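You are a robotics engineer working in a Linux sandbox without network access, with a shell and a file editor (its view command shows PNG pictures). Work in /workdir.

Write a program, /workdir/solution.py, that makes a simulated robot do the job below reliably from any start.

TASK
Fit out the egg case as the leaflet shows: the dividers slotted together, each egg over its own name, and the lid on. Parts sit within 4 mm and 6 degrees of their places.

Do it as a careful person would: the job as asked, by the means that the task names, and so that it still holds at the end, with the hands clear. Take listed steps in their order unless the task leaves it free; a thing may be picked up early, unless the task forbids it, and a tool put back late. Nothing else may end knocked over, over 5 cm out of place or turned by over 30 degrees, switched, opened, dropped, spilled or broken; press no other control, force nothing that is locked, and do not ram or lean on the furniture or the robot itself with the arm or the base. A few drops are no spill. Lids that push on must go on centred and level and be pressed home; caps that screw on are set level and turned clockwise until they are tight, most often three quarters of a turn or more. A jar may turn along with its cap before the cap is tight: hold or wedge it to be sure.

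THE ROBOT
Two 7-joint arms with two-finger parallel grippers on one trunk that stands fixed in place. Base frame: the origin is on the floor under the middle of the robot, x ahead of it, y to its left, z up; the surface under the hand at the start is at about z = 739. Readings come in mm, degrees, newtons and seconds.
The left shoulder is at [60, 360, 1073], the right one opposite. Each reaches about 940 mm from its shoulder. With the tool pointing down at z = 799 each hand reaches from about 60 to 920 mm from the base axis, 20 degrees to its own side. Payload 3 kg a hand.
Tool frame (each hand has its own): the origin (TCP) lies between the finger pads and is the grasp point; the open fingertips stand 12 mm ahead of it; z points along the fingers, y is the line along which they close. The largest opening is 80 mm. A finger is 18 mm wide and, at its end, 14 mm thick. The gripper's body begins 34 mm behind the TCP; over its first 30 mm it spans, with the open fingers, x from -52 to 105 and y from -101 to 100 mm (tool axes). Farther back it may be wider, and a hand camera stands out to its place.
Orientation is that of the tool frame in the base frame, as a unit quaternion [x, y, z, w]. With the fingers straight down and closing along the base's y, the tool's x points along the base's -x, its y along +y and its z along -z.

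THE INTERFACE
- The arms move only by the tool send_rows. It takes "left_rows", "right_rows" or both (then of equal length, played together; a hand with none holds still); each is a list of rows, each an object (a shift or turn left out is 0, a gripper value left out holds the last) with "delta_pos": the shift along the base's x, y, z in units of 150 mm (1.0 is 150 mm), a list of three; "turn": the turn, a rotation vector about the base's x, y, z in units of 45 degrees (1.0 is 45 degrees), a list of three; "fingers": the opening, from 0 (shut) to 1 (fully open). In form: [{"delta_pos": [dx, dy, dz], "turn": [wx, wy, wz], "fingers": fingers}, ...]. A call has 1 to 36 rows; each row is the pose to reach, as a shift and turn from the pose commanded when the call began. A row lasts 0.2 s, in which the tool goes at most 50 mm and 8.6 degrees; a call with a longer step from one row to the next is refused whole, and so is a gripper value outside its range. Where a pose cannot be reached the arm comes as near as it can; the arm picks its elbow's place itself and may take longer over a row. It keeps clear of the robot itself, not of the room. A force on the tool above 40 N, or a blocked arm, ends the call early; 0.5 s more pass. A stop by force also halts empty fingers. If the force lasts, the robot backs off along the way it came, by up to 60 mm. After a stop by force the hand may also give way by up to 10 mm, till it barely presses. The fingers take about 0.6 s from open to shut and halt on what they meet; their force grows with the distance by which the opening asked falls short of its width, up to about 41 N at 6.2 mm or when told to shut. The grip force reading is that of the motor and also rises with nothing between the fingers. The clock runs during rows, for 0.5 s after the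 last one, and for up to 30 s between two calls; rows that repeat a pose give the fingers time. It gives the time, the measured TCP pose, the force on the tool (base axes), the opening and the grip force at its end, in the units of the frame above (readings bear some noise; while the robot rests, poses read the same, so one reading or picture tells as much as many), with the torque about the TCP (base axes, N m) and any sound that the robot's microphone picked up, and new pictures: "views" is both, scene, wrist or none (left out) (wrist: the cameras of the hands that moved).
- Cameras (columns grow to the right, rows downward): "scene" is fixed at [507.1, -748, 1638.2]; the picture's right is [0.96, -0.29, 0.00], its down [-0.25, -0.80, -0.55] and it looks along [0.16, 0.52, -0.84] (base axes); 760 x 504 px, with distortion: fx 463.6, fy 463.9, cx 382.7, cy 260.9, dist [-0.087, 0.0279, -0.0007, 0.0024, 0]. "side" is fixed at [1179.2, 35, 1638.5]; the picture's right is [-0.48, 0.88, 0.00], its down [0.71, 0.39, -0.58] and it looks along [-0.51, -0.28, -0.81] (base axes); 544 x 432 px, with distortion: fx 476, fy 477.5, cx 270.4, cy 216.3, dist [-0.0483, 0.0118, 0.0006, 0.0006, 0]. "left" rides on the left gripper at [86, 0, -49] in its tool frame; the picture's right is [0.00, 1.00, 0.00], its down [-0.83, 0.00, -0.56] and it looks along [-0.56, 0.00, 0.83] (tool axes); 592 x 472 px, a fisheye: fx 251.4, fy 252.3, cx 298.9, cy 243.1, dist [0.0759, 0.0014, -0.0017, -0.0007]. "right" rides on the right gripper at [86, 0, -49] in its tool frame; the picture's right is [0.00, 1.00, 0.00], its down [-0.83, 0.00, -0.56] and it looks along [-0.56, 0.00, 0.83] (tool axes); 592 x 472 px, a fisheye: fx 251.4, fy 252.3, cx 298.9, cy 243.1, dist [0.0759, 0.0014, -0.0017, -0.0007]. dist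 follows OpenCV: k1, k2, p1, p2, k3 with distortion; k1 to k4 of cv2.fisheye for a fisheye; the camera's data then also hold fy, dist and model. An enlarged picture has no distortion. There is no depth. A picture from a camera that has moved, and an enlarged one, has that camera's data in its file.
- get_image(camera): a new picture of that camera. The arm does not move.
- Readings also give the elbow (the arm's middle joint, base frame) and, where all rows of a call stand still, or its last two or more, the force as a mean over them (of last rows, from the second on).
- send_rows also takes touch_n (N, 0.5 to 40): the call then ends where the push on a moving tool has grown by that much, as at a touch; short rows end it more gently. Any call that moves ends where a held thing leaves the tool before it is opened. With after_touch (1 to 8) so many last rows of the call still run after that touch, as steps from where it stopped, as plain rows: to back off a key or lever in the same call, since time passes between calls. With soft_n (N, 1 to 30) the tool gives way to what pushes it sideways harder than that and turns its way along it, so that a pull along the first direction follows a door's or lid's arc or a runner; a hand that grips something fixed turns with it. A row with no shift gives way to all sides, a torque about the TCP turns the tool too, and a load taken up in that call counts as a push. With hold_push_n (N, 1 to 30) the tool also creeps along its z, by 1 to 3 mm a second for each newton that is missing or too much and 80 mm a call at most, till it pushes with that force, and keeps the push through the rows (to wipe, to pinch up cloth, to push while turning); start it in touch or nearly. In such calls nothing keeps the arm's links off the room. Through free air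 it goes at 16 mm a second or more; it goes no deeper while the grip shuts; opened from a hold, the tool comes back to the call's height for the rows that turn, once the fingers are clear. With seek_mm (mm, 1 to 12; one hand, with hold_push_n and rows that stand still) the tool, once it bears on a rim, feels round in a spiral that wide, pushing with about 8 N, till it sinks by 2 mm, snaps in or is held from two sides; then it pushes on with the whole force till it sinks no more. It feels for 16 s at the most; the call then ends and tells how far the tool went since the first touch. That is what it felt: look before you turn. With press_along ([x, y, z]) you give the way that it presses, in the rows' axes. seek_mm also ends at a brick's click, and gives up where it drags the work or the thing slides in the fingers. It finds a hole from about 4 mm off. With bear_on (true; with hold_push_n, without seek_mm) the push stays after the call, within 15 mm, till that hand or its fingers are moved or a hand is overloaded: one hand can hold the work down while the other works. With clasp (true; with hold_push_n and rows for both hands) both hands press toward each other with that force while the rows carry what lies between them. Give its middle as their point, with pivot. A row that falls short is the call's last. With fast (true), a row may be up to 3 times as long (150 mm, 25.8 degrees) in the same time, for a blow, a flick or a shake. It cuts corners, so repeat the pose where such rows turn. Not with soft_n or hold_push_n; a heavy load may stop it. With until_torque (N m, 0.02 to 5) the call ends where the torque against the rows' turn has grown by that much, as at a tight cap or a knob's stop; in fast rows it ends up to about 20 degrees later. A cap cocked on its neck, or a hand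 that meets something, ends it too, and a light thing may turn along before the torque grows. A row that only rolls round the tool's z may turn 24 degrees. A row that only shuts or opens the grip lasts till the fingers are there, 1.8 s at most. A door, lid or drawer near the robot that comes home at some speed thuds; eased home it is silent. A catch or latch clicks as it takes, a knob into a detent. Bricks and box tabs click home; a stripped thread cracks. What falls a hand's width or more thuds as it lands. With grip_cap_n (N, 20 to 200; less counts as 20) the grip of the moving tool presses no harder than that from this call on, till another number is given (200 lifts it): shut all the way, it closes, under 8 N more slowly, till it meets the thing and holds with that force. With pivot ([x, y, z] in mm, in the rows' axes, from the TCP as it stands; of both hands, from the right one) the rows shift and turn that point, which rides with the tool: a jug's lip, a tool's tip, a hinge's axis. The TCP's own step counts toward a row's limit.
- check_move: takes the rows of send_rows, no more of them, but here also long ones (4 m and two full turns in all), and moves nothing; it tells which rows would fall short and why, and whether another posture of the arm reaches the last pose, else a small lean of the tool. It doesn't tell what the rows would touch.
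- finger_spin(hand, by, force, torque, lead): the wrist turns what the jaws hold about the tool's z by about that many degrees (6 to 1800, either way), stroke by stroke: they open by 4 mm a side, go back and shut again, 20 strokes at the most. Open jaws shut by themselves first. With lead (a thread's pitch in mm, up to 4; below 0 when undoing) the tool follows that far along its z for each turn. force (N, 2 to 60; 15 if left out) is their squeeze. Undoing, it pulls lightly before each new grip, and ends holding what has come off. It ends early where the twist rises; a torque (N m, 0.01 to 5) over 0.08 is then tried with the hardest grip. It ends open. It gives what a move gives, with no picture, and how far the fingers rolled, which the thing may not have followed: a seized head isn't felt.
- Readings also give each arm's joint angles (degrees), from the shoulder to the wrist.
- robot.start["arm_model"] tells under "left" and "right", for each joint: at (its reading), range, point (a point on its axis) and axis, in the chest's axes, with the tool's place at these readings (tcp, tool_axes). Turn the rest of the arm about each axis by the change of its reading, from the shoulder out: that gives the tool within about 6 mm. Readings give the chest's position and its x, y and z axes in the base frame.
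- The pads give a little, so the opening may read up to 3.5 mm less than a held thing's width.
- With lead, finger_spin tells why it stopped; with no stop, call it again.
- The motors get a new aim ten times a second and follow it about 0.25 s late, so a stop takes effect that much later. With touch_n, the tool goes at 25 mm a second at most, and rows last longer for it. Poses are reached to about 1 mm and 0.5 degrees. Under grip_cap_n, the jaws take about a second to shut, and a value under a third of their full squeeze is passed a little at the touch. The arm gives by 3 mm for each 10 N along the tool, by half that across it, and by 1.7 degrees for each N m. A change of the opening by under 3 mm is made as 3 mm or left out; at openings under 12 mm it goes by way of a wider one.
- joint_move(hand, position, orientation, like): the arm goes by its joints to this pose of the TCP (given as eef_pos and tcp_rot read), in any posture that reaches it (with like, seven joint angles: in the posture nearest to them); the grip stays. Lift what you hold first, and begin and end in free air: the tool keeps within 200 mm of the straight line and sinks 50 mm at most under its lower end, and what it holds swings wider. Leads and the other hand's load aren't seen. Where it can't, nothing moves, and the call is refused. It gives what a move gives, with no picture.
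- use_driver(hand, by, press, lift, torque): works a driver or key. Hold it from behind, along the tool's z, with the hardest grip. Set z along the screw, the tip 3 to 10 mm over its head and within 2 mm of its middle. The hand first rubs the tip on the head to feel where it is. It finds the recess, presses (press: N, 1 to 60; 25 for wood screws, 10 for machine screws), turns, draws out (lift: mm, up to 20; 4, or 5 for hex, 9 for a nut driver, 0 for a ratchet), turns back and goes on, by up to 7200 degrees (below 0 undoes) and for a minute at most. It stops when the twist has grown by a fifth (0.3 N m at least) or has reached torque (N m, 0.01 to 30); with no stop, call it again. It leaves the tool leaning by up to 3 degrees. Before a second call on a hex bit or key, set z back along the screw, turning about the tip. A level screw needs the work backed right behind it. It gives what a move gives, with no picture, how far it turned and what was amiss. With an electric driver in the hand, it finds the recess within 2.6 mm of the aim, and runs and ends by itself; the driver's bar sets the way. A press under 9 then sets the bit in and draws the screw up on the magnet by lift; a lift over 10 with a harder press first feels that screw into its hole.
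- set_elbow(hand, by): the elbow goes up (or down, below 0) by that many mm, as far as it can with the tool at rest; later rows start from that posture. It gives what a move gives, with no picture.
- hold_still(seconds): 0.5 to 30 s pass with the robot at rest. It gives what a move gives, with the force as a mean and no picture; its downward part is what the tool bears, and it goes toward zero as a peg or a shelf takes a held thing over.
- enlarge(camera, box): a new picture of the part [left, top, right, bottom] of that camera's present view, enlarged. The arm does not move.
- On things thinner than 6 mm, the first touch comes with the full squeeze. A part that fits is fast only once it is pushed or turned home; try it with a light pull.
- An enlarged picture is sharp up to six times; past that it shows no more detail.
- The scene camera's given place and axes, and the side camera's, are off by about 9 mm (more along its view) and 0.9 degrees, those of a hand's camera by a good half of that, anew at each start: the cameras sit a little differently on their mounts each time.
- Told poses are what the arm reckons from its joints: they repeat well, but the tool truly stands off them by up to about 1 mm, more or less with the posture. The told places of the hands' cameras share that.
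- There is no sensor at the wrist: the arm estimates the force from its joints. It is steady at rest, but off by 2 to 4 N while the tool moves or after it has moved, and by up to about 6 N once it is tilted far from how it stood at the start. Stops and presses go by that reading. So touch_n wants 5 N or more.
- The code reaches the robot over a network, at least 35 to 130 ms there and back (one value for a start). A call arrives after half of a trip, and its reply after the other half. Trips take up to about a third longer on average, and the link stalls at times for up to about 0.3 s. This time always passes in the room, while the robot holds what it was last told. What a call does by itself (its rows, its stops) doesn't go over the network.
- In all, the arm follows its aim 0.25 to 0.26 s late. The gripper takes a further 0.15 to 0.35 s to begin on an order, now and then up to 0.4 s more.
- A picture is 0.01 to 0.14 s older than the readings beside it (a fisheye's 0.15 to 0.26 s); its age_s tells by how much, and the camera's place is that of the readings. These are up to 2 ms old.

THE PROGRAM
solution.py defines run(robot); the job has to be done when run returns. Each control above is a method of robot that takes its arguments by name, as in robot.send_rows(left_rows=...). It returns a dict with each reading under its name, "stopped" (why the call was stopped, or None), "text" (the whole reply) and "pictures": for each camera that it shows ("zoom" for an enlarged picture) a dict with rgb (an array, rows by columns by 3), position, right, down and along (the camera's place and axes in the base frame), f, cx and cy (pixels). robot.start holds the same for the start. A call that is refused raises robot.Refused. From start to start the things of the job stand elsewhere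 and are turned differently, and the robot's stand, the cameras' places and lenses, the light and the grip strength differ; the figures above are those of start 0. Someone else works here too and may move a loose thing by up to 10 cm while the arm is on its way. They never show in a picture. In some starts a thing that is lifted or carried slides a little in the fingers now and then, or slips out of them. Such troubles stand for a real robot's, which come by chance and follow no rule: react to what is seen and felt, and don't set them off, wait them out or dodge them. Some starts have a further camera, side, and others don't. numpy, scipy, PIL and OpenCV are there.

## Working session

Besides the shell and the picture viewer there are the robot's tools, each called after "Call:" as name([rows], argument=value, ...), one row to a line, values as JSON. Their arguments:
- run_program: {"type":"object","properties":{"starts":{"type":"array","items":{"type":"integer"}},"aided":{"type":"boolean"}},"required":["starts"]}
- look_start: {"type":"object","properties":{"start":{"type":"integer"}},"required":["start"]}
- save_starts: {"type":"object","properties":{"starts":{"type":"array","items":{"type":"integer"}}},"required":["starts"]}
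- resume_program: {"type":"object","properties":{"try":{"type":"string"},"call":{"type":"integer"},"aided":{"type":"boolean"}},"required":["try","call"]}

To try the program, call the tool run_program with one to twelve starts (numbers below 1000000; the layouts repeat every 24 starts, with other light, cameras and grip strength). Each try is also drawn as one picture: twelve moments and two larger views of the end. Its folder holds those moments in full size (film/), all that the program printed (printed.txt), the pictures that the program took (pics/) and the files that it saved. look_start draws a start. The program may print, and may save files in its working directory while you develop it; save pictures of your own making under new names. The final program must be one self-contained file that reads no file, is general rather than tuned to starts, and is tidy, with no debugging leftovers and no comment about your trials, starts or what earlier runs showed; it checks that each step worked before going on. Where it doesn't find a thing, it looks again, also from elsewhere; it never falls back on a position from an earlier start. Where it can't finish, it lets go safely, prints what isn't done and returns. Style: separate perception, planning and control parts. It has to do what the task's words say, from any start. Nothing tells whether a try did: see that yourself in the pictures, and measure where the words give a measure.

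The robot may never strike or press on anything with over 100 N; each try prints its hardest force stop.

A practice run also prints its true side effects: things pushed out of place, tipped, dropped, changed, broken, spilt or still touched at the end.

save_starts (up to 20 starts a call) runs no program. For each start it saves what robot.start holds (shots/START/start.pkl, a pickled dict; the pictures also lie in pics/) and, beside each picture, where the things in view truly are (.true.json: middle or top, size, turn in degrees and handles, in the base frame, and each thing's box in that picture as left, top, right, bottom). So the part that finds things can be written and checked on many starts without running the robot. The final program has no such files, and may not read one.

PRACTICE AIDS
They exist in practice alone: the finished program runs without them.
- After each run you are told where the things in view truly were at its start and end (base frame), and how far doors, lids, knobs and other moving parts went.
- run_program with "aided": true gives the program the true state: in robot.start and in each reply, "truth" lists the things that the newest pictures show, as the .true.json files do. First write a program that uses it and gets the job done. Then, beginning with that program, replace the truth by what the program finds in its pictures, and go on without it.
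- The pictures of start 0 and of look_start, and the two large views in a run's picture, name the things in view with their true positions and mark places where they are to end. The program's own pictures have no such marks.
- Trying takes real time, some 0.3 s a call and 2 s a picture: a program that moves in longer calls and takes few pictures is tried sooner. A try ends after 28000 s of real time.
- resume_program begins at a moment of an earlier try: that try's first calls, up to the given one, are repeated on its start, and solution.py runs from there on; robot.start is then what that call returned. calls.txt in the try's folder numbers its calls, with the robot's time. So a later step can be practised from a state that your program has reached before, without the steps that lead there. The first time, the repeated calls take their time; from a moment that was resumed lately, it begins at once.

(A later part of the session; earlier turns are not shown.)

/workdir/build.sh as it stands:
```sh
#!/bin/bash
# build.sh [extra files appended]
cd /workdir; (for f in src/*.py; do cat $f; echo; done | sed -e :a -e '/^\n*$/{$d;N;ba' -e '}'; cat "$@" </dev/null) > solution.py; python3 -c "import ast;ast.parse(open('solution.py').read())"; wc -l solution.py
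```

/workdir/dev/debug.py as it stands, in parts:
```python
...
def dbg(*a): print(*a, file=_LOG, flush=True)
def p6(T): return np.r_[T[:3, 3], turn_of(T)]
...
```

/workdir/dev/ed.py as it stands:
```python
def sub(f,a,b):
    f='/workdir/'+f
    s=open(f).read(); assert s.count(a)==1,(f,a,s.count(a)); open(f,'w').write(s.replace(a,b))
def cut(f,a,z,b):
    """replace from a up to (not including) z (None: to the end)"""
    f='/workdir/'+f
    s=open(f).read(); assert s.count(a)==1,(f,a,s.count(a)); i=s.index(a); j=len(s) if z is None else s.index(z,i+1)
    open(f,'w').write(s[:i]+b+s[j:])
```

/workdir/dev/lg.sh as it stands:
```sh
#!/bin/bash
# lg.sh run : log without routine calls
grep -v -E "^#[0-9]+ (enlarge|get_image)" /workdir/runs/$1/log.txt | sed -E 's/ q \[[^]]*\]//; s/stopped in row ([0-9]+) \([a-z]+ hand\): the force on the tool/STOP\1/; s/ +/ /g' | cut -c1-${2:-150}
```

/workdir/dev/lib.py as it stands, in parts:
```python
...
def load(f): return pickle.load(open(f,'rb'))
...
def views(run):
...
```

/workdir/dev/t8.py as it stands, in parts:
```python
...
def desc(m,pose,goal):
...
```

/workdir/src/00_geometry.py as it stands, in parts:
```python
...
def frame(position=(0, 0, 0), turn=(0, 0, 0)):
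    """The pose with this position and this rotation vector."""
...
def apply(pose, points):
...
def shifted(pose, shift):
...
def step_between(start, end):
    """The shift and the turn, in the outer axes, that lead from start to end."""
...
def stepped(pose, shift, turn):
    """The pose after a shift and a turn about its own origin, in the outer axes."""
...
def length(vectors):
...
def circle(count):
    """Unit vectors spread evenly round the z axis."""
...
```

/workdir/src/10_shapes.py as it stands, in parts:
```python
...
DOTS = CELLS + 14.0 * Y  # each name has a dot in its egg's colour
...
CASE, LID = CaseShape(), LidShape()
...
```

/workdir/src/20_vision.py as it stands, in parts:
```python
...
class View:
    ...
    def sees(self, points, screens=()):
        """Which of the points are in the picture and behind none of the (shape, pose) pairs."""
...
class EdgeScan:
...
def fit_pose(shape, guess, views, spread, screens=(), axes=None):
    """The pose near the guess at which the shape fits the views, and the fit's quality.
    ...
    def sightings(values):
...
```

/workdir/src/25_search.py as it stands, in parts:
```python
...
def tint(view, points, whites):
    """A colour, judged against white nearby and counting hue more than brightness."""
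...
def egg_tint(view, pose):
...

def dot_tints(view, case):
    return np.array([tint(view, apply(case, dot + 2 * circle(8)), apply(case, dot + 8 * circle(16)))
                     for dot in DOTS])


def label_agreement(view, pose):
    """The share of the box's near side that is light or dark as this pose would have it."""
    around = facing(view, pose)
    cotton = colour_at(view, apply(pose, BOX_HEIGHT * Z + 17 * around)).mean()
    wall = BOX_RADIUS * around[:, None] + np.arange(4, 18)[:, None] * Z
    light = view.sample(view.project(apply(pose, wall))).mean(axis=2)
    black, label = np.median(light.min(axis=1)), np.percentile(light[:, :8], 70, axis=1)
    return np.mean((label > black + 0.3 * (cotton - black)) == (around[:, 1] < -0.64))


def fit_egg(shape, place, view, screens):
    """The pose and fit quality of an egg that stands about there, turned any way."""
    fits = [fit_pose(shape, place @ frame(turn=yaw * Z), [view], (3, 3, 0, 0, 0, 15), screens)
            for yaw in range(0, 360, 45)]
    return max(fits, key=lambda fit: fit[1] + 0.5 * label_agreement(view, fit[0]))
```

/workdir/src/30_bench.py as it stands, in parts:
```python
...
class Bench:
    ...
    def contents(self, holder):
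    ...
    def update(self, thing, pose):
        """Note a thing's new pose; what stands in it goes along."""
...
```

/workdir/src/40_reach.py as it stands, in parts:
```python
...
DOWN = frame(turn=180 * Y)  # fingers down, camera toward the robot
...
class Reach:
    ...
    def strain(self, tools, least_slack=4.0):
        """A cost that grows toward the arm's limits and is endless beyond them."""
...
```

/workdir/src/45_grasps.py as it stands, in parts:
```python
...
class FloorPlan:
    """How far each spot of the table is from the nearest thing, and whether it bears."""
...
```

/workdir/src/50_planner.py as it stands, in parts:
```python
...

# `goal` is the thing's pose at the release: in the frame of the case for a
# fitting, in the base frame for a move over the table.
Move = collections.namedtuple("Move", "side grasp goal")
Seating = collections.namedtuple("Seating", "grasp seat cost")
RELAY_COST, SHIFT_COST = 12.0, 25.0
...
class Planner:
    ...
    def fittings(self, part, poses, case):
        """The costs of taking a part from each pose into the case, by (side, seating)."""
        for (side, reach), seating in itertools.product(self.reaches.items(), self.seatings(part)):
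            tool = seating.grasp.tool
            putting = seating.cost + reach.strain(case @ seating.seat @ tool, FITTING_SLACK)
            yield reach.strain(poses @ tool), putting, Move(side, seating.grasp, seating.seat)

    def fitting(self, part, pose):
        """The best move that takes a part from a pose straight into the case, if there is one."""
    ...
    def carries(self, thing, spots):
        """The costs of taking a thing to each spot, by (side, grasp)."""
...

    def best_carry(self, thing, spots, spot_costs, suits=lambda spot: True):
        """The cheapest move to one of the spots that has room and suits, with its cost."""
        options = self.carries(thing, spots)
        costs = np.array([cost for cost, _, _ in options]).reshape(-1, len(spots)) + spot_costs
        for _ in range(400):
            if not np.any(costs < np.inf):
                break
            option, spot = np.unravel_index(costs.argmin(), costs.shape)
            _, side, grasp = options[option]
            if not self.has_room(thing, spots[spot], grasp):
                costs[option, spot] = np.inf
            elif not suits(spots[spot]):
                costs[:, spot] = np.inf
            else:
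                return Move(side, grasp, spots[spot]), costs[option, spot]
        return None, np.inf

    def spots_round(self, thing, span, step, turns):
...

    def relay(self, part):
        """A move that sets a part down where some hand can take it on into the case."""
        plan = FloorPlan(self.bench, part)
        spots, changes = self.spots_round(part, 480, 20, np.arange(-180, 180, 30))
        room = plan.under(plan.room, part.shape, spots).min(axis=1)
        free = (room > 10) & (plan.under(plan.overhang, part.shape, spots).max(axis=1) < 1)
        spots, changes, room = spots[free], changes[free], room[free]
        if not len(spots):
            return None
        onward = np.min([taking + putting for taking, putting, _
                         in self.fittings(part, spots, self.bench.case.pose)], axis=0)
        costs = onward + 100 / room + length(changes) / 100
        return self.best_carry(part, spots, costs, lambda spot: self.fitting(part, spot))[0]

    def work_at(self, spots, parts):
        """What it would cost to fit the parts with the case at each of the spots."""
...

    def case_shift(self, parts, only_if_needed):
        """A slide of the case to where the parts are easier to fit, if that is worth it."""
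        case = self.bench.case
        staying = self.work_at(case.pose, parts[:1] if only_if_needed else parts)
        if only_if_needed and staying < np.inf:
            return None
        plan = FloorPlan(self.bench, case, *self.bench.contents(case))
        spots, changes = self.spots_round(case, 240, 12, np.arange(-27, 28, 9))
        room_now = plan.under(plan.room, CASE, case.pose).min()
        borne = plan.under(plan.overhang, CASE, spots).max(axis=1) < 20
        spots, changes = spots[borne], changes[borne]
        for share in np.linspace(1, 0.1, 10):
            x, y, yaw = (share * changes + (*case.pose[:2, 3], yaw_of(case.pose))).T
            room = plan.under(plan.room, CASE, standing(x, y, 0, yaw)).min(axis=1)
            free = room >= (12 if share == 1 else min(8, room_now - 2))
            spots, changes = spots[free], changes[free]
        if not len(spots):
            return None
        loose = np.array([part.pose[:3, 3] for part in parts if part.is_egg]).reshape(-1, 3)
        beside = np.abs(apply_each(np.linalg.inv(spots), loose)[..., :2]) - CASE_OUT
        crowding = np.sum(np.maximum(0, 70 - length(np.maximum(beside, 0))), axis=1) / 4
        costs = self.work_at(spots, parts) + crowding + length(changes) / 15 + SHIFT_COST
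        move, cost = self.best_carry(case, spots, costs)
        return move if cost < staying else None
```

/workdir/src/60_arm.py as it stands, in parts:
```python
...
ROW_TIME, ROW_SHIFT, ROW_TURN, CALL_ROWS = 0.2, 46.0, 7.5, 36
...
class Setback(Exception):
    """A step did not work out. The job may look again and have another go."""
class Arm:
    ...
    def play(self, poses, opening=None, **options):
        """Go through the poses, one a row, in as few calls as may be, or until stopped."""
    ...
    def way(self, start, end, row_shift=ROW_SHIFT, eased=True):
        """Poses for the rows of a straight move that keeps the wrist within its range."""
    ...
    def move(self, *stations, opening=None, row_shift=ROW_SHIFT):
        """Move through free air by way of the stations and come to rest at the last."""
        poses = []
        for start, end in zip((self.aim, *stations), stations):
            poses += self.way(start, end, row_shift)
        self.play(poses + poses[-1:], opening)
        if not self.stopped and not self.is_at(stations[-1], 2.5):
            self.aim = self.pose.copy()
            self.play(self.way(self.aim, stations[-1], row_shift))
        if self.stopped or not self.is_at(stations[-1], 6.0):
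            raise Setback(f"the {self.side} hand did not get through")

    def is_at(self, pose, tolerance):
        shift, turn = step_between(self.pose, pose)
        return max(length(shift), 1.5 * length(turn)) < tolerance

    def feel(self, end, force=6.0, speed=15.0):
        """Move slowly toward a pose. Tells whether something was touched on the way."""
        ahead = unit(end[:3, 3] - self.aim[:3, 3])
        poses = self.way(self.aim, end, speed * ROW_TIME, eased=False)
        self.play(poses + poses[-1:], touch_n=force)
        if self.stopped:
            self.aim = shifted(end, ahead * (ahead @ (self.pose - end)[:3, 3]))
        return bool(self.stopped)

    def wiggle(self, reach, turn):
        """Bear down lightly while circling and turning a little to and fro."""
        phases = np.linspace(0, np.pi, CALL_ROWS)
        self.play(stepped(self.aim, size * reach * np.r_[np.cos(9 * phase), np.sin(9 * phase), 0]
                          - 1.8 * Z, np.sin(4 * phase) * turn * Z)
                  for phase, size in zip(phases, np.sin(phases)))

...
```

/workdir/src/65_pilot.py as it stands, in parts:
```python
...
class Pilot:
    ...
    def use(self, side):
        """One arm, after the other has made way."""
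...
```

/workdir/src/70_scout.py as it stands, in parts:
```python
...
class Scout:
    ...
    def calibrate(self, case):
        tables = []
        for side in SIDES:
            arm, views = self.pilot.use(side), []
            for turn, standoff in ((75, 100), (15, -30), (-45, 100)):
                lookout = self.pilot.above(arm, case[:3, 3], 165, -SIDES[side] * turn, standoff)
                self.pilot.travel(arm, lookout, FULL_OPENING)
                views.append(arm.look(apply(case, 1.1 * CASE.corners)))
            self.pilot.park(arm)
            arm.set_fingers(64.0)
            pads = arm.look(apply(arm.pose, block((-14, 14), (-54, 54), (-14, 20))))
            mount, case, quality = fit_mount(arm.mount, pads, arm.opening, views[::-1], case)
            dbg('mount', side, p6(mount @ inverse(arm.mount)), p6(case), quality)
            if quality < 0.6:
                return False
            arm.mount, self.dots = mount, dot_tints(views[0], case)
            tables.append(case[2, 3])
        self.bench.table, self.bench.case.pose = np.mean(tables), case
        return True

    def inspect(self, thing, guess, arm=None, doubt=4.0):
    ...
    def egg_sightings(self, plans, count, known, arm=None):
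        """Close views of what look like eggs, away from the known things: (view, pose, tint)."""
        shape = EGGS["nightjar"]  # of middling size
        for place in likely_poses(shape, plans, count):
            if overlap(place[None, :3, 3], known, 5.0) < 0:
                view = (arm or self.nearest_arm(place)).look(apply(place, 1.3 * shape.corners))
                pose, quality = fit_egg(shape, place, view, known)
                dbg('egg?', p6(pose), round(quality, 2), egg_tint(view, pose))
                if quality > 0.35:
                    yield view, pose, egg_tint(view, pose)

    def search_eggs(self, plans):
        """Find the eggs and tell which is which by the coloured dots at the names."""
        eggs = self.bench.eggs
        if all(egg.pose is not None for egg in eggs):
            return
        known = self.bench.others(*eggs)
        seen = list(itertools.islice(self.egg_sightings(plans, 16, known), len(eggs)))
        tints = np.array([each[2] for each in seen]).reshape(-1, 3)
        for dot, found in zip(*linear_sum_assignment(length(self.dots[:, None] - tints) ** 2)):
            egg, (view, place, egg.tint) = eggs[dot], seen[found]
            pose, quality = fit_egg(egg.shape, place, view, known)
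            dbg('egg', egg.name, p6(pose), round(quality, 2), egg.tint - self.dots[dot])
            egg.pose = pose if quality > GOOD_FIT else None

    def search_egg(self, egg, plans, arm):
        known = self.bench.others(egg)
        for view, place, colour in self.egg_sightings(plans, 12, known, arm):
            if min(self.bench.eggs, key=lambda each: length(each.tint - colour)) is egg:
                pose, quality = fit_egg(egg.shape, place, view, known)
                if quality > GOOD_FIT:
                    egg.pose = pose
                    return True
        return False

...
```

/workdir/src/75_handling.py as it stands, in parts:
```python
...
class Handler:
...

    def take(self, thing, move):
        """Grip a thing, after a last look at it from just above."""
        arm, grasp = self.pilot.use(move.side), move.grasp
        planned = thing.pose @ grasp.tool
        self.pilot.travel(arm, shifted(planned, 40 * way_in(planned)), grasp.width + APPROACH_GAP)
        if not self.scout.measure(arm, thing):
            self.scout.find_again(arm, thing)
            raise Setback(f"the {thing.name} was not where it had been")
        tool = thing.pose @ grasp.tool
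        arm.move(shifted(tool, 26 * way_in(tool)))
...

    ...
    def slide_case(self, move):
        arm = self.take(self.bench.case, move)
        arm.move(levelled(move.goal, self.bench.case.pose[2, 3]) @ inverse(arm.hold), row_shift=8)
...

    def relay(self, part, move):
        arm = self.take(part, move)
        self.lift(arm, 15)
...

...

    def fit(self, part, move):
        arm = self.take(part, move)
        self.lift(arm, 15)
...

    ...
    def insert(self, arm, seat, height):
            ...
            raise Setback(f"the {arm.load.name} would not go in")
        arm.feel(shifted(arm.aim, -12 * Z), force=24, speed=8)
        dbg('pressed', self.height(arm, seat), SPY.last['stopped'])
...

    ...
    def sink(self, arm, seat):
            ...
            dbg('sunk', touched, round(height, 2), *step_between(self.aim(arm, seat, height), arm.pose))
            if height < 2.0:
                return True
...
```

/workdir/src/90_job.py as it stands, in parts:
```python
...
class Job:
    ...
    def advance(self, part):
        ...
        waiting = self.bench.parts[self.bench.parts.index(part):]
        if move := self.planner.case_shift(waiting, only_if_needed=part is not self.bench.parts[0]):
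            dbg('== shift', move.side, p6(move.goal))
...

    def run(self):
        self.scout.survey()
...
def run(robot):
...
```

```bash
cd /workdir; dev/lg.sh 010_start5 200 | grep -v -E "^#|^ off|step at|pressed|grasp err"; echo;  dev/lg.sh 010_start0 200 | grep -E "mount|sunk|WIG|== fit|miss"; python3 - <<'E'
import re,numpy as np
np.set_printoptions(precision=2,suppress=True)
for r in ('010_start5','010_start0'):
    a=np.array([[float(x) for x in re.findall(r'-?\d+\.\d*',l)] for l in open(f'/workdir/runs/{r}/log.txt') if l.startswith('   off')])
    print(len(a),a.mean(0),a.std(0),abs(a).max(0),[round(np.corrcoef(a[1:,i],a[:-1,i])[0,1],2) for i in range(6)])
E
```

```text
mount left [ 3.48 -2.79 -2.28 -0.72 0.4 -0.36] [782.04 -35.12 747.57 0. 0. -66.68] 0.8037185483046271
mount right [ 2.06 -7.66 6.44 -0.03 0.19 0.33] [781.71 -34.96 747.16 0. 0. -66.69] 0.8348948492971874
inspect case [ 0.61 0.69 -0.32 0. 0. -0.09] 0.84
inspect lid [ 0.8 1.33 -0.81 0. 0. 0.35] 0.84
inspect long divider [ 2.66 3.08 -0.41 0. 0. -1.94] 0.71
egg? [620.53 255.98 747.36 -0. -0. -97.84] 0.54 [ 0.07 -0.08 -0.26]
egg? [647.85 374.25 747.36 0. 0. -89.91] 0.64 [-0.35 0.15 0.13]
egg? [ 718.89 223.29 747.36 -0. -0. -149.87] 0.47 [-0.12 0.11 -0.09]
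egg? [ 735.42 141.15 747.36 -0. -0. -112.32] 0.66 [-0.4 0.03 0.19]
egg? [647.54 143.85 747.36 0. 0. -89.06] 0.57 [0.19 0.17 0.03]
egg? [830.36 260.77 747.36 0. 0. -40.96] 0.59 [ 0.24 -0.28 -0.34]
egg? [824.41 379.28 747.36 -0. -0. -97.76] 0.8 [-0.08 -0.07 -0.02]
egg? [809.51 135.51 747.36 -0. -0. -94.86] 0.68 [0.09 0.1 0.12]
egg thrush egg [735.2 141.27 747.36 -0. -0. -90.51] 0.86 [ 0.22 0.09 -0.05]
egg dove egg [810.19 135.2 747.36 -0. -0. -94.95] 0.8 [0.08 0.08 0.02]
egg plover egg [620.56 256.03 747.36 -0. -0. -91.14] 0.81 [0.17 0.15 0.14]
egg rook egg [647.89 374.27 747.36 0. 0. -48.68] 0.53 [-0.28 0.14 0.14]
egg kestrel egg [830.55 260.81 747.36 0. 0. -56.01] 0.84 [0.07 0.23 0.25]
egg grebe egg [647.56 143.87 747.36 0. 0. -89.01] 0.83 [0.15 0.15 0.11]
egg nightjar egg [824.42 379.28 747.36 -0. -0. -97.76] 0.8 [ 0.08 0.06 -0.01]
egg starling egg [ 718.96 223.29 747.36 -0. -0. -110.3 ] 0.44 [-0.07 0.12 -0.06]
leaflet [1041.43 66.34 747.36 -0. -0. -103.36] 0.84
inspect case [ 0.45 0.31 0.15 0. 0. -0.03] 0.89
inspect lid [ 0.81 0.32 -0.15 0. 0. -0.05] 0.86
egg? [646.65 374.46 747.36 0. 0. -49.6 ] 0.68 [-0.36 0.15 0.11]
egg? [619.17 256.17 747.36 -0. -0. -91.08] 0.51 [ 0.14 0.02 -0.14]
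egg? [823.46 379.69 747.36 -0. -0. -97.57] 0.79 [-0.08 -0.08 -0.03]
egg? [734.29 141.23 747.36 -0. -0. -90.42] 0.59 [-0.41 0.03 0.18]
egg? [ 717.4 223.98 747.36 -0. -0. -110.17] 0.56 [-0.15 0.06 -0.16]
egg? [ 646.35 144.11 747.36 -0. -0. -112.5 ] 0.55 [0.22 0.19 0.05]
egg? [809.36 135.16 747.36 -0. -0. -94.76] 0.78 [0.08 0.1 0.11]
egg? [829.43 261.14 747.36 0. 0. -55.96] 0.56 [ 0.23 -0.25 -0.33]
egg thrush egg [734.16 141.45 747.36 -0. -0. -90.28] 0.82 [ 0.2 0.08 -0.06]
egg dove egg [646.29 144.08 747.36 0. 0. -69.31] 0.51 [ 0.21 0.17 -0.04]
egg plover egg [ 717.25 224.06 747.36 -0. -0. -110.28] 0.58 [-0.05 0.29 0.25]
egg rook egg [646.65 374.49 747.36 0. 0. -69.25] 0.57 [-0.29 0.14 0.12]
egg kestrel egg [829.56 261.11 747.36 0. 0. -55.81] 0.81 [0.06 0.26 0.26]
egg grebe egg [618.94 256.53 747.36 -0. -0. -91.1 ] 0.54 [ 0.1 -0. -0.06]
egg nightjar egg [823.46 379.69 747.36 -0. -0. -97.57] 0.79 [ 0.08 0.06 -0.02]
egg starling egg [809.24 135.27 747.36 -0. -0. -94.87] 0.77 [0.13 0.11 0.14]
leaflet [1042.27 68. 747.36 -0. -0. -102.33] 0.81
== shift right [639.06 -35.54 747.36 -0. -0. -93.82]
inspect case [-0.48 -0.56 0.08 0. 0. 0.02] 0.79
inspect case [ 1.45 0.03 -0.42 0. 0. -0.02] 0.79
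== fit long divider right [ 26. 0. 20. 0. -0. 180.]
inspect long divider [ 0.41 0.87 -0.97 0. 0. 0.06] 0.8
hold long divider [ 0.43 -0.02 -0.59 0. 0.09 0.38] 0.73 [ 0.48 -0.03 -0.65 0. 0.12 0.37] 0.73
inspect case [-0.41 0.48 0.06 0. 0. -0.03] 0.86
miss [-0.79 -0.2 0.39] [-0.36 0.14 -0.46]
sunk True 0.49 [ 0.41 -0.1 0. ] [-0.32 0.11 0.06]
inspect case [ 0.18 -0.4 0.52 0. 0. -0.01] 0.84
check long divider [ 0.41 0.61 -0.4 -0.42 -0.13 0.08] 0.86
== fit middle short divider right [ 13.5 0. 20. 0. -0. 180. ]
inspect middle short divider [1.06 0.54 0.57 0. 0. 0.01] 0.91
hold middle short divider [-0.08 -0.06 -0.39 -0. -0.16 0.38] 0.83 [ 0.01 -0.07 -0.46 -0. -0.13 0.37] 0.83
inspect case [ 0.14 0.14 -0.02 0. 0. 0.05] 0.9
miss [ 1.16 -0.3 -0.21] [-0.04 0.05 -0.09]
sunk True 47.09 [0.66 0.3 0. ] [ 0.08 0.02 -0.18]
WIGGLE
sunk True 0.39 [ 1.16 -0.4 0. ] [-0.02 0.6 0.17]
inspect case [-0.22 1.13 0.15 0. 0. 0.28] 0.9
check middle short divider [ 0.37 -0.61 0.74 -0.3 0.21 179.91] 0.94
== fit left short divider right [ 13.5 0. 20. 0. -0. 180. ]
inspect left short divider [ 1.31 1.28 0.42 0. 0. -0.06] 0.89
hold left short divider [-0.02 -0.09 -0.27 0. -0.1 0.14] 0.84 [ 0.08 -0.11 -0.34 0. -0.06 0.14] 0.84
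inspect case [-0.23 -0.38 0.16 0. 0. 0.01] 0.86
miss [ 1.81 -0.59 -0.23] [ 0.2 0.35 -0.07]
sunk True 47.77 [1.61 0.01 0. ] [ 0.09 0.12 -0.35]
WIGGLE
sunk True 0.37 [ 1.81 -0.19 0. ] [-0.12 0.59 0.1 ]
inspect case [-0.47 1.29 -0.06 0. 0. -0.6 ] 0.85
check left short divider [ -0. -0.01 0.43 0.03 0.05 -179.11] 0.97
== fit right short divider right [ 13.5 0. 20. 0. -0. 180. ]
inspect right short divider [ 1.72 2.21 0.28 0. 0. -0.02] 0.91
hold right short divider [ 0.29 0.01 -0.28 0. -0.19 0.32] 0.82 [ 0.6 -0.03 -0.49 0. -0.08 0.31] 0.82
inspect case [-0.01 0.4 0.11 0. 0. 0.02] 0.86
miss [-1.48 -0.17 0.48] [-0.29 -0.1 -0.65]
sunk True 0.38 [-0.08 -0.37 0. ] [-0.27 -0.06 -0.09]
inspect case [-0.05 0.43 0.12 0. 0. -0. ] 0.85
check right short divider [ 0.25 0.54 0.29 -0.22 -3.45 179.89] 0.95
== fit dove egg left [-0. -0. 30.55 0. -0. 90. ]
inspect dove egg [ 0.59 1.04 0.46 0. 0. -2.64] 0.5
inspect dove egg [0.56 1.09 0.58 0. 0. 1.84] 0.57
SETBACK the dove egg was not where it had been
== fit dove egg left [-0. -0. 30.55 0. -0. 90. ]
inspect dove egg [-0.22 -0.15 0.43 0. 0. -4.4 ] 0.51
SETBACK the fingers did not get hold of the dove egg

mount left [-2.53 1.15 0.84 -0.05 0.12 -0.35] [ 762.96 -199.21 738.72 -0. -0. -118.06] 0.8608125265796649
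mount right [ 0.78 0.87 -8.93 -0.12 -0.29 0.02] [ 763.22 -198.79 740.39 -0. -0. -118.1 ] 0.8449581191008958
== fit long divider right [ 26. 0. 20. 0. -0. 180.]
miss [ 0.37 0.76 -0.38] [-0.25 0.14 -0.23]
sunk True 46.62 [ 0.37 -0.64 0. ] [-0.3 0.26 -0.2 ]
WIGGLE
sunk True -0.08 [ 0.17 -0.14 0. ] [ 0.27 -0.47 -0.2 ]
== fit middle short divider right [ 13.5 0. 20. 0. -0. 180. ]
miss [0.95 0.62 1.31] [-0.2 -0.34 -0.32]
sunk True 47.71 [0.75 0.82 0. ] [-0.17 -0.33 -0.24]
WIGGLE
sunk True 1.51 [1.25 0.52 0. ] [-0.25 -0.19 -0.13]
== fit left short divider right [ 13.5 0. 20. 0. -0. 180. ]
miss [1.22 1.05 0.39] [-0. -0.18 -0.15]
sunk True 49.19 [2.72 0.25 0. ] [-0.08 -0.38 -0.11]
WIGGLE
sunk True 48.69 [2.42 0.95 0. ] [-0.19 -0.35 -0.58]
WIGGLE
sunk True 1.59 [2.62 0.45 0. ] [ 0.17 0.15 -0.36]
== fit right short divider right [ 13.5 0. 20. 0. -0. 180. ]
miss [1.61 0.62 0.51] [-0.07 -0.33 0.03]
sunk True 45.11 [1.61 0.12 0. ] [-0.03 -0.28 -0.01]
WIGGLE
sunk True 0.81 [2.21 0.22 0. ] [-0.05 0.08 -0.26]
58 [ 0.5  -0.02 -0.15 -0.04  0.02 -0.03] [0.78 0.34 0.28 0.2  0.21 0.18] [2.61 0.9  0.7  0.57 0.6  0.46] [np.float64(0.78), np.float64(0.22), np.float64(0.14), np.float64(0.44), np.float64(0.46), np.float64(0.28)]
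53 [ 0.88  0.15  0.1   0.05 -0.07 -0.09] [1.01 0.39 1.69 0.16 0.15 0.17] [ 3.02  1.02 11.9   0.36  0.33  0.58] [np.float64(0.84), np.float64(0.23), np.float64(-0.02), np.float64(0.43), np.float64(0.42), np.float64(0.48)]
```

```bash
cd /workdir && grep -B3 -A3 -E "off .*11\.9" runs/010_start0/log.txt | cut -c1-200; cat dev/t8.py dev/lay.py
```

```text
#127 213.2 r 24 {'touch_n': 6.0} [780.7, -147.6, 767.6] F [0.4, 0.9, -1.2] w 3.1 q [27, 61, -16, 69, 18, 51, 35] stopped in row 23 (right hand): the force on the tool changed by as much as was asked; 
sunk True 1.59 [2.62 0.45 0.  ] [ 0.17  0.15 -0.36]
#128 215.6 r 9 {'touch_n': 24} [781.1, -147.3, 767.5] F [-4.7, -2.0, 18.0] w 3.1 q [27, 61, -15, 69, 18, 51, 35] 
   off [ 3.02  0.75 11.9 ] [ 0.2  -0.21 -0.36]
pressed 1.4892508078804667 None
#129 217.9 r 1  [781.0, -147.5, 767.5] F [0.0, -0.3, -0.5] w 10.2 q [27, 61, -15, 69, 18, 51, 35] 
#130 219.8 r 7  [779.8, -148.0, 800.1] F [2.0, 1.5, -0.2] w 10.2 q [27, 57, -16, 71, 17, 52, 36] 
from lib import *
from lay import layout
import time
st=load('../shots/0/start.pkl'); RE={h:Reach(st,h) for h in('left','right')}
def bench_of(s):
    L=layout(s); b=Bench(); b.case.pose=tpose(L['case']); b.table=b.case.pose[2,3]; b.lid.pose=tpose(L['lid'])
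    b.rack.pose=tpose(L['long'])@frame((0,-60,-8))
    for d,y in zip(b.dividers,RACK_SLOTS): d.pose=b.rack.pose@frame((0,y,8)); d.home=b.rack
    for e in b.eggs: e.pose=tpose(L[e.name.split()[0]])
    b.outline=np.vstack([apply(p,sh.corners) for sh,p in b.others()]); return b
def desc(m,pose,goal):
    r=RE[m.side]; t=pose@m.grasp.tool
    return f"{m.side[0]}{length(lean_of(t)):.0f}/{r.slack(t):.0f},{r.slack(goal@m.grasp.tool):.0f}"
cache={}
for s in map(int,sys.argv[1:]) if len(sys.argv)>1 else range(24):
    b=bench_of(s); P=Planner(b,RE); t=time.time(); o=f'{s}: '
    f=P.seatings; P.seatings=lambda part:cache.get(part.name) or cache.setdefault(part.name,f(part))
    for i,part in enumerate(b.parts):
        m=P.case_shift(b.parts[i:],i>0)
        if m: o+=f'[CASE {desc(m,b.case.pose,m.goal)} {(p6(m.goal)-p6(b.case.pose))[[0,1,5]].round().astype(int)}] '; b.update(b.case,m.goal)
        m=P.fitting(part,part.pose); o+=part.name[:3]+':'
        if not m and not part.is_divider:
            r=P.relay(part)
            if r: o+=f'<{desc(r,part.pose,r.goal)}>'; part.pose=r.goal; m=P.fitting(part,part.pose)
        o+=(desc(m,part.pose,b.case.pose@m.goal) if m else 'FAIL')+' '
        part.pose=b.case.pose@part.seats[0]; part.home=b.case
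    print(o,round(time.time()-t))
for k,v in cache.items(): print(k,len(v),sorted({(round(x.grasp.width),round(x.seat[2,3]-8)) for x in v}))
import sys; sys.path.insert(0,'/workdir')
from lib import *
from survey2 import truth
def layout(s):
    T=truth(s)+(truth(s+24) if s<16 else [])
    L={}
    for t in T:
        n=t['name']
        if n=='short divider': continue
        k={'egg case':'case','divider rack':'rack','glazed lid':'lid','long divider':'long','egg case leaflet':'leaflet'}.get(n) or (n.split()[1] if n.startswith('boxed') else n)
        L.setdefault(k,t)
    return L
if __name__=='__main__':
  ims=[]
  for s in range(24):
    L=layout(s); im=np.full((330,600,3),255,np.uint8)
    px=lambda p:(int(300-p[1]*.45),int(330-(p[0]-420)*.45))
    for y,c in((360,(0,150,0)),(-360,(0,0,200))):
        for r in(775,880): cv2.circle(im,px((60,y)),int(r*.45),c,1)
    for k,t in L.items():
        if k in EGGS: cv2.circle(im,px(t['centre']),9,(0,0,0),1); cv2.putText(im,k[0],px(np.array(t['centre'])+(-8,8,0)),0,.4,(0,0,0))
        else:
            a,b=np.array(t['size'][:2])/2
            cv2.polylines(im,[np.array([px(p) for p in apply(frame(t['centre'],t['yaw']*Z),[(a,b,0),(-a,b,0),(-a,-b,0),(a,-b,0)])])],1,(0,0,0))
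    cv2.putText(im,str(s),(5,20),0,.7,(0,0,0)); cv2.rectangle(im,(0,0),(599,329),(0,0,0)); ims.append(im)
    dR=lambda t:int(np.hypot(t['centre'][0]-60,t['centre'][1]+360)); dL=lambda t:int(np.hypot(t['centre'][0]-60,t['centre'][1]-360))
    print(s,{k:(dL(t),dR(t)) for k,t in L.items() if k in('case','long','lid')},sorted(min(dL(t),dR(t)) for k,t in L.items() if k in EGGS)[-3:],set(L)-set(EGGS)-{'case','long','lid','rack'})
  mont(ims,'../pics/a.png',4,490,False)
```

```bash
cd /workdir/dev && python3 - <<'E'
from ed import *
# planner
sub('src/50_planner.py','def best_carry(self, thing, spots, spot_costs, suits=lambda spot: True):','def best_carry(self, thing, spots, spot_costs, suits):')
sub('src/50_planner.py','def relay(self, part):','def relay(self, part, suits=lambda spot: True):')
sub('src/50_planner.py','''        return self.best_carry(part, spots, costs, lambda spot: self.fitting(part, spot))[0]
''','''        return self.best_carry(part, spots, costs,
                               lambda spot: self.fitting(part, spot) and suits(spot))[0]
''')
cut('src/50_planner.py','    def case_shift(','        plan = FloorPlan(self.bench, case','''    def case_slide(self, parts, suits=lambda spot: True):
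        """The slide of the case to where the parts are easiest to fit, with its cost."""
        case = self.bench.case
''')
cut('src/50_planner.py','''            return None
        loose =''','        loose =','''            return None, np.inf
''')
cut('src/50_planner.py','        move, cost = self.best_carry(case, spots, costs)',None,'''        return self.best_carry(case, spots, costs, suits)

    def frees(self, part, neighbour, spot):
        """Whether some hand could take a part if its neighbour stood at this spot."""
        pose = neighbour.pose
        self.bench.update(neighbour, spot)
        options = self.carries(part, part.pose)
        self.bench.update(neighbour, pose)
        return bool(options)

    def clearing(self, parts):
        """A move that takes a neighbour out of the way of the first of the parts."""
        part, case = parts[0], self.bench.case
        movable = [case, *(each for each in parts[1:] if not each.is_divider)]
        for thing in sorted(movable, key=lambda each: length((each.pose - part.pose)[:2, 3])):
            suits = functools.partial(self.frees, part, thing)
            if suits(shifted(thing.pose, -1000 * Z)):
                move = self.case_slide(parts, suits)[0] if thing is case else self.relay(thing, suits)
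                if move:
                    return move
        return None

    def next_move(self, parts):
        """The move that brings the first of the waiting parts nearer to its place."""
        part, case = parts[0], self.bench.case
        empty = not self.bench.contents(case)
        staying = self.work_at(case.pose, parts if empty else parts[:1])
        if empty or staying == np.inf:
            move, cost = self.case_slide(parts)
            if cost < staying:
                return move
        return (self.fitting(part, part.pose) or (not part.is_divider and self.relay(part))
                or self.clearing(parts))
''')
cut('src/50_planner.py','# `goal` is the','Seating =','''# `goal` is the thing's pose at the release: in the frame of the case for a
# move that `fits` a part, else in the base frame.
Move = collections.namedtuple("Move", "thing side grasp goal fits")
''')
sub('src/50_planner.py','''            yield reach.strain(poses @ tool), putting, Move(side, seating.grasp, seating.seat)''','''            move = Move(part, side, seating.grasp, seating.seat, fits=True)
            yield reach.strain(poses @ tool), putting, move''')
sub('src/50_planner.py','Move(side, grasp, spots[spot]),','Move(thing, side, grasp, spots[spot], fits=False),')
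cut('src/90_job.py','        if move := self.planner.case_shift','    def run(self)','''        move = self.planner.next_move(waiting)
        if not move:
            raise Setback(f"no hand can bring the {part.name} to its place")
        dbg('== move', move.thing.name, move.side, move.fits, p6(move.grasp.tool @ DOWN), p6(move.goal))
        if move.fits:
            self.handler.fit(move)
        elif move.thing is self.bench.case:
            self.handler.slide_case(move)
        else:
            self.handler.relay(move)

''')
sub('src/75_handling.py','''    def take(self, thing, move):''','''    def take(self, move):''')
sub('src/75_handling.py','''arm, grasp = self.pilot.use(move.side), move.grasp''','''arm, thing, grasp = self.pilot.use(move.side), move.thing, move.grasp''')
sub('src/75_handling.py','self.take(self.bench.case, move)','self.take(move)')
sub('src/75_handling.py','''    def relay(self, part, move):
        arm = self.take(part, move)''','''    def relay(self, move):
        arm, part = self.take(move), move.thing''')
sub('src/75_handling.py','''    def fit(self, part, move):
        arm = self.take(part, move)''','''    def fit(self, move):
        arm, part = self.take(move), move.thing''')
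sub('src/75_handling.py','''        arm.feel(shifted(arm.aim, -12 * Z), force=24, speed=8)''','''        arm.press(12 if arm.load.is_divider else 26)''')
sub('src/75_handling.py','height < 2.0:','height < 3.5:')
# arm
sub('src/60_arm.py','''            raise Setback(f"the {self.side} hand did not get through")
''','''            raise Setback(f"the {self.side} hand did not get through")
        # Readings scatter about the true command; part of the gap is taken as drift.
        self.aim = stepped(self.aim, *(0.4 * gap for gap in step_between(self.aim, self.pose)))
''')
cut('src/60_arm.py','    def feel(','    def wiggle(','''    def feel(self, end, force=6.0, speed=15.0):
        """Move slowly toward a pose. Tells whether something was touched on the way."""
        poses = self.way(self.aim, end, speed * ROW_TIME, eased=False)
        self.play(poses + poses[-1:], touch_n=force)
        return bool(self.stopped)

    def press(self, force):
        """Press down on what the hand touches and ease off again."""
        start = self.aim
        if not self.feel(shifted(start, -0.9 * force * Z), force, speed=8):
            self.play([start] * 2)

''')
# identification
cut('src/25_search.py','def dot_tints','def label_agreement','''def dot_tints(views, case):
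    """The tint of each dot in the empty case, from the views that show it best."""
    tints = []
    for dot in DOTS:
        spot, paper = apply(case, dot + 2 * circle(8)), apply(case, dot + 8 * circle(16))
        shown = np.array([view.sees(paper, [(CASE, case)]).mean() for view in views])
        tints.append(np.median([tint(view, spot, paper) for view in
                                itertools.compress(views, shown == shown.max())], axis=0))
    return np.array(tints)


''')
cut('src/25_search.py','def fit_egg',None,'''def fit_egg(shape, place, view, screens):
    """The pose and fit quality of an egg that stands about there, turned any way."""
    guesses = [place @ frame(turn=yaw * Z) for yaw in range(0, 360, 40)]
    agreement = np.array([label_agreement(view, guess) for guess in guesses])
    fits = [fit_pose(shape, guess, [view], (3, 3, 0, 0, 0, 15), screens)
            for guess in itertools.compress(guesses, agreement > agreement.max() - 0.25)]
    return max(fits, key=lambda fit: fit[1] + 0.5 * label_agreement(view, fit[0]))


Sighting = collections.namedtuple("Sighting", "view place tint")  # of an egg not yet named


def name_eggs(shapes, dots, sightings, screens):
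    """Match sightings to eggs by colour and size: (index of the egg, pose, quality, tint)."""
    tints = np.array([sighting.tint for sighting in sightings])
    costs = length(dots[:, None] - dots.mean(axis=0) - tints + tints.mean(axis=0))
    likely = costs < 0.15 + np.maximum(costs.min(axis=0), costs.min(axis=1)[:, None])

    @functools.lru_cache(maxsize=None)
    def fit(egg, seen):
        return fit_egg(shapes[egg], sightings[seen].place, sightings[seen].view, screens)

    for egg, seen in np.argwhere(likely):
        costs[egg, seen] -= 2 * (fit(egg, seen)[1] - 0.5)
    return [(egg, *fit(egg, seen), tints[seen])
            for egg, seen in zip(*linear_sum_assignment(costs))]
''')
sub('src/70_scout.py','yield view, pose, egg_tint(view, pose)','yield Sighting(view, pose, egg_tint(view, pose))')
cut('src/70_scout.py','        tints = np.array([each[2]','    def search_egg(','''        named = name_eggs([egg.shape for egg in eggs], self.dots, seen, known) if seen else ()
        for index, pose, quality, colour in named:
            dbg('egg', eggs[index].name, p6(pose), round(quality, 2), colour - self.dots[index])
            eggs[index].pose, eggs[index].tint = pose if quality > 0.6 else None, colour

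''')
sub('src/70_scout.py','''        tables = []
''','''        tables, all_views = [], []
''')
sub('src/70_scout.py','''            arm.mount, self.dots = mount, dot_tints(views[0], case)
''','''            arm.mount = mount
            all_views += views
''')
sub('src/70_scout.py','''        self.bench.table, self.bench.case.pose = np.mean(tables), case
''','''        self.bench.table, self.bench.case.pose = np.mean(tables), case
        self.dots = dot_tints(all_views, case)
''')
sub('src/70_scout.py',"""                dbg('egg?', p6(pose), round(quality, 2), egg_tint(view, pose))
""","""                dbg('   egg?', p6(pose), round(quality, 2), egg_tint(view, pose))
""")
cut('dev/t8.py','    for i,part in enumerate','    print(o','''    for i,part in enumerate(b.parts):
        o+=part.name[:3]+':'
        for _ in range(5):
            m=P.next_move(b.parts[i:])
            if not m: o+='FAIL '; break
            if m.fits: o+=desc(m,part.pose,b.case.pose@m.goal)+' '; break
            o+=f'[{m.thing.name[:4].upper()} {desc(m,m.thing.pose,m.goal)} {(p6(m.goal)-p6(m.thing.pose))[[0,1,5]].round().astype(int).tolist()}]'.replace(', ',','); b.update(m.thing,m.goal)
        else: o+='LOOP '
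        part.pose=b.case.pose@part.seats[0]; part.home=b.case
''')
E
(python3 t8.py 0 1 2 3 4 5 6 7 8 9 10 11 > /tmp/a.txt & python3 t8.py 12 13 14 15 16 17 18 19 20 21 22 23 > /tmp/b.txt; wait); cat /tmp/a.txt; grep -E "^[0-9]" /tmp/b.txt
```

```text
0: lon:r0/213,95 mid:r0/252,89 lef:r0/291,53 rig:r0/330,121 dov:[CASE r0/122,195 [-96,-12,-27]][DOVE r35/22,187 [-240,-60,-60]]r0/184,143 plo:r0/43,190 thr:r0/29,97 roo:[ROOK l20/48,128 [-120,0,30]]r12/101,255 nig:l15/59,46 gre:r0/119,161 sta:l15/178,58 kes:[KEST l45/19,144 [-220,-60,30]]r12/67,100 lid:r0/103,180  7
1: lon:[CASE l0/81,96 [-48,-48,-27]]r0/58,41 mid:r12/97,14 lef:[LID r48/35,35 [0,0,0]][LID r48/35,35 [0,0,0]][LID r48/35,35 [0,0,0]][LID r48/35,35 [0,0,0]][LID r48/35,35 [0,0,0]]LOOP rig:r0/178,39 dov:l30/36,92 plo:l15/324,47 thr:l15/184,70 roo:l12/123,27 nig:l0/124,51 gre:l0/237,63 sta:l0/290,39 kes:l6/42,51 lid:r48/35,85  7
2: lon:[CASE l0/75,193 [-156,-48,18]]r0/70,86 mid:r0/108,83 lef:r0/147,53 rig:r0/186,110 dov:l15/28,176 plo:l0/264,111 thr:l0/145,159 roo:l12/204,118 nig:l0/44,155 gre:l0/238,181 sta:l6/257,110 kes:l6/43,186 lid:r48/33,168  2
3: lon:r0/144,69 mid:r0/181,63 lef:r0/220,27 rig:r0/258,96 dov:l30/27,33 plo:r30/47,114 thr:r15/22,21 roo:[ROOK l0/99,181 [-100,-40,30]]r12/69,117 nig:l15/104,38 gre:r0/99,57 sta:l15/260,25 kes:l15/33,63 lid:r30/74,103  1
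4: lon:[CASE r0/76,208 [-132,-48,-18]]r0/115,171 mid:r0/156,170 lef:r0/192,142 rig:r0/229,194 dov:l30/40,137 plo:l0/212,41 thr:l0/189,96 roo:l12/156,44 nig:l0/100,83 gre:l0/136,112 sta:l6/176,36 kes:l16/27,145 lid:r15/40,198  2
5: lon:[CASE r0/67,186 [-144,0,-27]]r0/104,151 mid:r0/145,149 lef:r0/182,119 rig:r0/219,175 dov:l15/65,135 plo:l0/230,67 thr:l0/92,119 roo:l12/166,73 nig:l0/38,111 gre:l0/175,138 sta:l6/192,65 kes:l16/41,167 lid:r40/43,226  2
6: lon:[CASE l0/147,210 [-96,-36,18]]r0/40,84 mid:r0/80,86 lef:r0/119,63 rig:r0/158,106 dov:l0/69,164 plo:l0/257,132 thr:l0/154,196 roo:l12/230,129 nig:l0/201,171 gre:l0/262,205 sta:l6/302,123 kes:l12/40,202 lid:r48/8,163  2
7: lon:[CASE l0/66,118 [-60,-24,-27]]r0/75,69 mid:r0/102,60 lef:r0/139,20 rig:r0/185,97 dov:l15/63,88 plo:l0/212,33 thr:l0/166,50 roo:l12/147,62 nig:l0/90,84 gre:l0/213,93 sta:l6/199,52 kes:l0/47,102 lid:r40/38,123  1
8: lon:l0/26,125 mid:l0/13,108 lef:l0/39,129 rig:l0/64,83 dov:l15/50,129 plo:l0/306,63 thr:l0/246,107 roo:l12/242,75 nig:l0/82,109 gre:l0/311,133 sta:l6/321,65 kes:l12/98,113 lid:r40/41,53  1
9: lon:[CASE l0/88,134 [-96,-48,27]]r0/63,21 mid:r0/99,41 lef:r0/137,53 rig:l0/41,64 dov:l0/97,137 plo:l0/319,88 thr:l0/174,189 roo:l12/168,51 nig:l0/106,101 gre:[GREB l12/257,310 [-60,60,30]]l0/303,151 sta:l6/315,48 kes:l12/54,190 lid:[LID r48/7,15 [-260,400,30]]l0/200,124  2
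10: lon:[CASE l0/67,158 [-96,-12,-27]]r0/96,79 mid:r0/130,69 lef:r0/168,29 rig:r0/207,107 dov:l30/45,161 plo:l0/253,73 thr:l0/124,91 roo:l12/171,100 nig:l0/132,123 gre:l0/234,134 sta:l6/233,90 kes:l6/33,120 lid:r30/45,99  1
11: lon:[CASE l0/113,172 [-108,-96,-9]]r0/40,101 mid:r0/81,103 lef:r0/120,81 rig:r0/159,122 dov:l0/69,126 plo:l0/223,94 thr:l0/142,159 roo:l12/120,91 nig:l0/287,133 gre:l0/242,167 sta:l6/226,84 kes:l16/38,211 lid:r48/25,183  2
long divider 56 [(4, 0)]
middle short divider 32 [(4, 0)]
left short divider 32 [(4, 0)]
right short divider 32 [(4, 0)]
dove egg 8 [(31, 6), (31, 7)]
plover egg 8 [(40, 3), (40, 4)]
thrush egg 20 [(20, 32), (20, 33), (27, 32), (27, 33)]
rook egg 18 [(28, 23), (28, 25), (28, 26), (28, 28), (38, 28)]
nightjar egg 8 [(32, 6), (32, 7)]
grebe egg 8 [(36, 5), (36, 6)]
starling egg 24 [(22, 28), (22, 31), (22, 32), (22, 33), (30, 31), (30, 32)]
kestrel egg 28 [(27, 23), (27, 26), (27, 27), (27, 28), (27, 29), (37, 28), (37, 29)]
lid 120 [(22, 41)]
12: lon:[CASE l0/98,191 [-132,-60,27]]r0/37,77 mid:r0/76,75 lef:r0/115,47 rig:r0/155,101 dov:l0/51,134 plo:l0/278,109 thr:l0/152,159 roo:l12/241,115 nig:l0/179,152 gre:l0/263,179 sta:l6/312,107 kes:l12/75,164 lid:r48/12,163  7
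13: lon:[CASE r0/93,146 [-72,12,-27]]r0/82,100 mid:r0/121,104 lef:r0/160,85 rig:r0/199,120 dov:l0/47,112 plo:l0/194,78 thr:l0/113,147 roo:l12/174,72 nig:l0/138,115 gre:l0/235,151 sta:l6/256,65 kes:l12/36,152 lid:r40/49,178  2
14: lon:[CASE l0/157,219 [-84,-24,9]]r0/69,85 mid:r0/107,82 lef:r0/146,53 rig:r0/185,109 dov:l15/53,203 plo:l0/300,137 thr:l0/161,188 roo:l12/115,143 nig:l0/116,180 gre:l0/208,207 sta:l6/235,135 kes:l12/61,194 lid:r30/39,132  2
15: lon:[CASE r0/72,193 [-144,0,-18]]r0/158,159 mid:r0/198,156 lef:r0/237,126 rig:r0/276,183 dov:l15/37,119 plo:l0/202,53 thr:l0/67,102 roo:l12/68,60 nig:l0/48,97 gre:l0/134,123 sta:l6/173,52 kes:[KEST l45/7,186 [-200,120,60]]l12/154,108 lid:r30/51,184  2
16: lon:[CASE r0/78,148 [-108,24,-27]]r0/178,157 mid:r0/205,135 lef:r0/242,85 rig:r0/279,185 dov:[DOVE l30/12,130 [-140,0,30]]r0/35,103 plo:r15/48,165 thr:r0/109,56 roo:l12/53,31 nig:l15/61,72 gre:r0/81,116 sta:l0/135,43 kes:l15/6,39 lid:r15/57,149  2
17: lon:[CASE l0/76,153 [-132,-72,18]]r0/81,101 mid:r0/120,103 lef:r0/159,79 rig:r0/198,123 dov:l0/81,104 plo:l0/299,74 thr:l0/193,134 roo:l12/272,74 nig:l0/122,114 gre:l0/230,146 sta:l6/233,67 kes:l15/14,203 lid:r40/24,184  2
18: lon:[CASE r0/79,172 [-108,0,27]]r0/79,109 mid:r0/116,108 lef:r0/155,81 rig:r0/194,133 dov:[DOVE l45/13,153 [-180,120,60]]l0/104,81 plo:l0/209,55 thr:l15/39,126 roo:l12/132,62 nig:l0/158,99 gre:l0/147,126 sta:l6/211,53 kes:l16/32,155 lid:r48/14,196  2
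19: lon:[CASE l0/82,166 [-132,-60,27]]r0/8,68 mid:r0/47,74 lef:r0/87,57 rig:r0/126,87 dov:l0/94,125 plo:l0/308,91 thr:l0/181,161 roo:l12/206,83 nig:l0/98,127 gre:l0/207,163 sta:l6/254,76 kes:l16/46,215 lid:r48/5,158  2
20: lon:r0/134,33 mid:r0/170,36 lef:r0/208,16 rig:r0/245,54 dov:l15/20,89 plo:l15/289,59 thr:l0/135,79 roo:l12/44,23 nig:l0/140,63 gre:l0/199,93 sta:l0/221,33 kes:l15/64,164 lid:r30/69,95  1
21: lon:[CASE r0/103,216 [-120,-24,-18]]r0/146,174 mid:r0/183,176 lef:r0/222,151 rig:r0/260,196 dov:l15/44,119 plo:l0/224,50 thr:l0/103,112 roo:l12/140,48 nig:l0/103,89 gre:l0/196,122 sta:l6/177,40 kes:l15/27,195 lid:r15/54,196  2
22: lon:[CASE r0/68,221 [-156,-24,-9]]r0/142,177 mid:r0/181,180 lef:r0/220,158 rig:r0/259,198 dov:[DOVE l35/30,99 [-100,0,30]]l15/86,33 plo:l30/195,30 thr:r0/75,116 roo:[ROOK l0/44,65 [-80,-140,30]]r12/87,211 nig:l15/85,41 gre:r0/52,183 sta:l30/220,37 kes:l45/52,156 lid:r15/65,211  2
23: lon:[CASE r0/70,180 [-132,12,0]]r0/154,131 mid:r0/185,113 lef:r0/223,66 rig:r0/261,159 dov:l15/63,106 plo:l0/226,63 thr:l0/85,55 roo:l12/109,104 nig:l0/41,114 gre:l0/205,111 sta:l6/191,94 kes:l15/7,153 lid:r15/73,119  2
```

```bash
cd /workdir/dev && python3 - <<'E'
from ed import *
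cut('src/50_planner.py','    def frees(','    def next_move(','''    def frees(self, part, neighbour, spot):
        """Whether some hand could get on with a part if its neighbour stood at this spot."""
        pose = neighbour.pose
        self.bench.update(neighbour, spot)
        options = (self.fitting if part.is_divider else self.carries)(part, part.pose)
        self.bench.update(neighbour, pose)
        return bool(options)

    def clearing(self, parts):
        """A move of a loose part or of the case that frees the first of the parts."""
        part, case = parts[0], self.bench.case
        if self.frees(part, case, case.pose):
            return None
        for other in parts[1:]:
            suits = functools.partial(self.frees, part, other)
            in_the_way = not other.is_divider and suits(shifted(other.pose, -1000 * Z))
            if in_the_way and (move := self.relay(other, suits)):
                return move
        return self.case_slide(parts, functools.partial(self.frees, part, case))[0]

''')
E
python3 t8.py 0 1 | head -2; cd ..; ./build.sh dev/debug.py
```

```text
0: lon:r0/213,95 mid:r0/252,89 lef:r0/291,53 rig:r0/330,121 dov:[CASE r0/122,195 [-96,-12,-27]][DOVE r35/22,187 [-240,-60,-60]]r0/184,143 plo:r0/43,190 thr:r0/29,97 roo:[ROOK l20/48,128 [-120,0,30]]r12/101,255 nig:l15/59,46 gre:r0/119,161 sta:l15/178,58 kes:[KEST l45/19,144 [-220,-60,30]]r12/67,100 lid:r0/103,180  7
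1: lon:[CASE l0/81,96 [-48,-48,-27]]r0/58,41 mid:r12/97,14 lef:FAIL rig:r0/178,39 dov:l30/36,92 plo:l15/324,47 thr:l15/184,70 roo:l12/123,27 nig:l0/124,51 gre:l0/237,63 sta:l0/290,39 kes:l6/42,51 lid:r48/35,85  2
1811 solution.py
```

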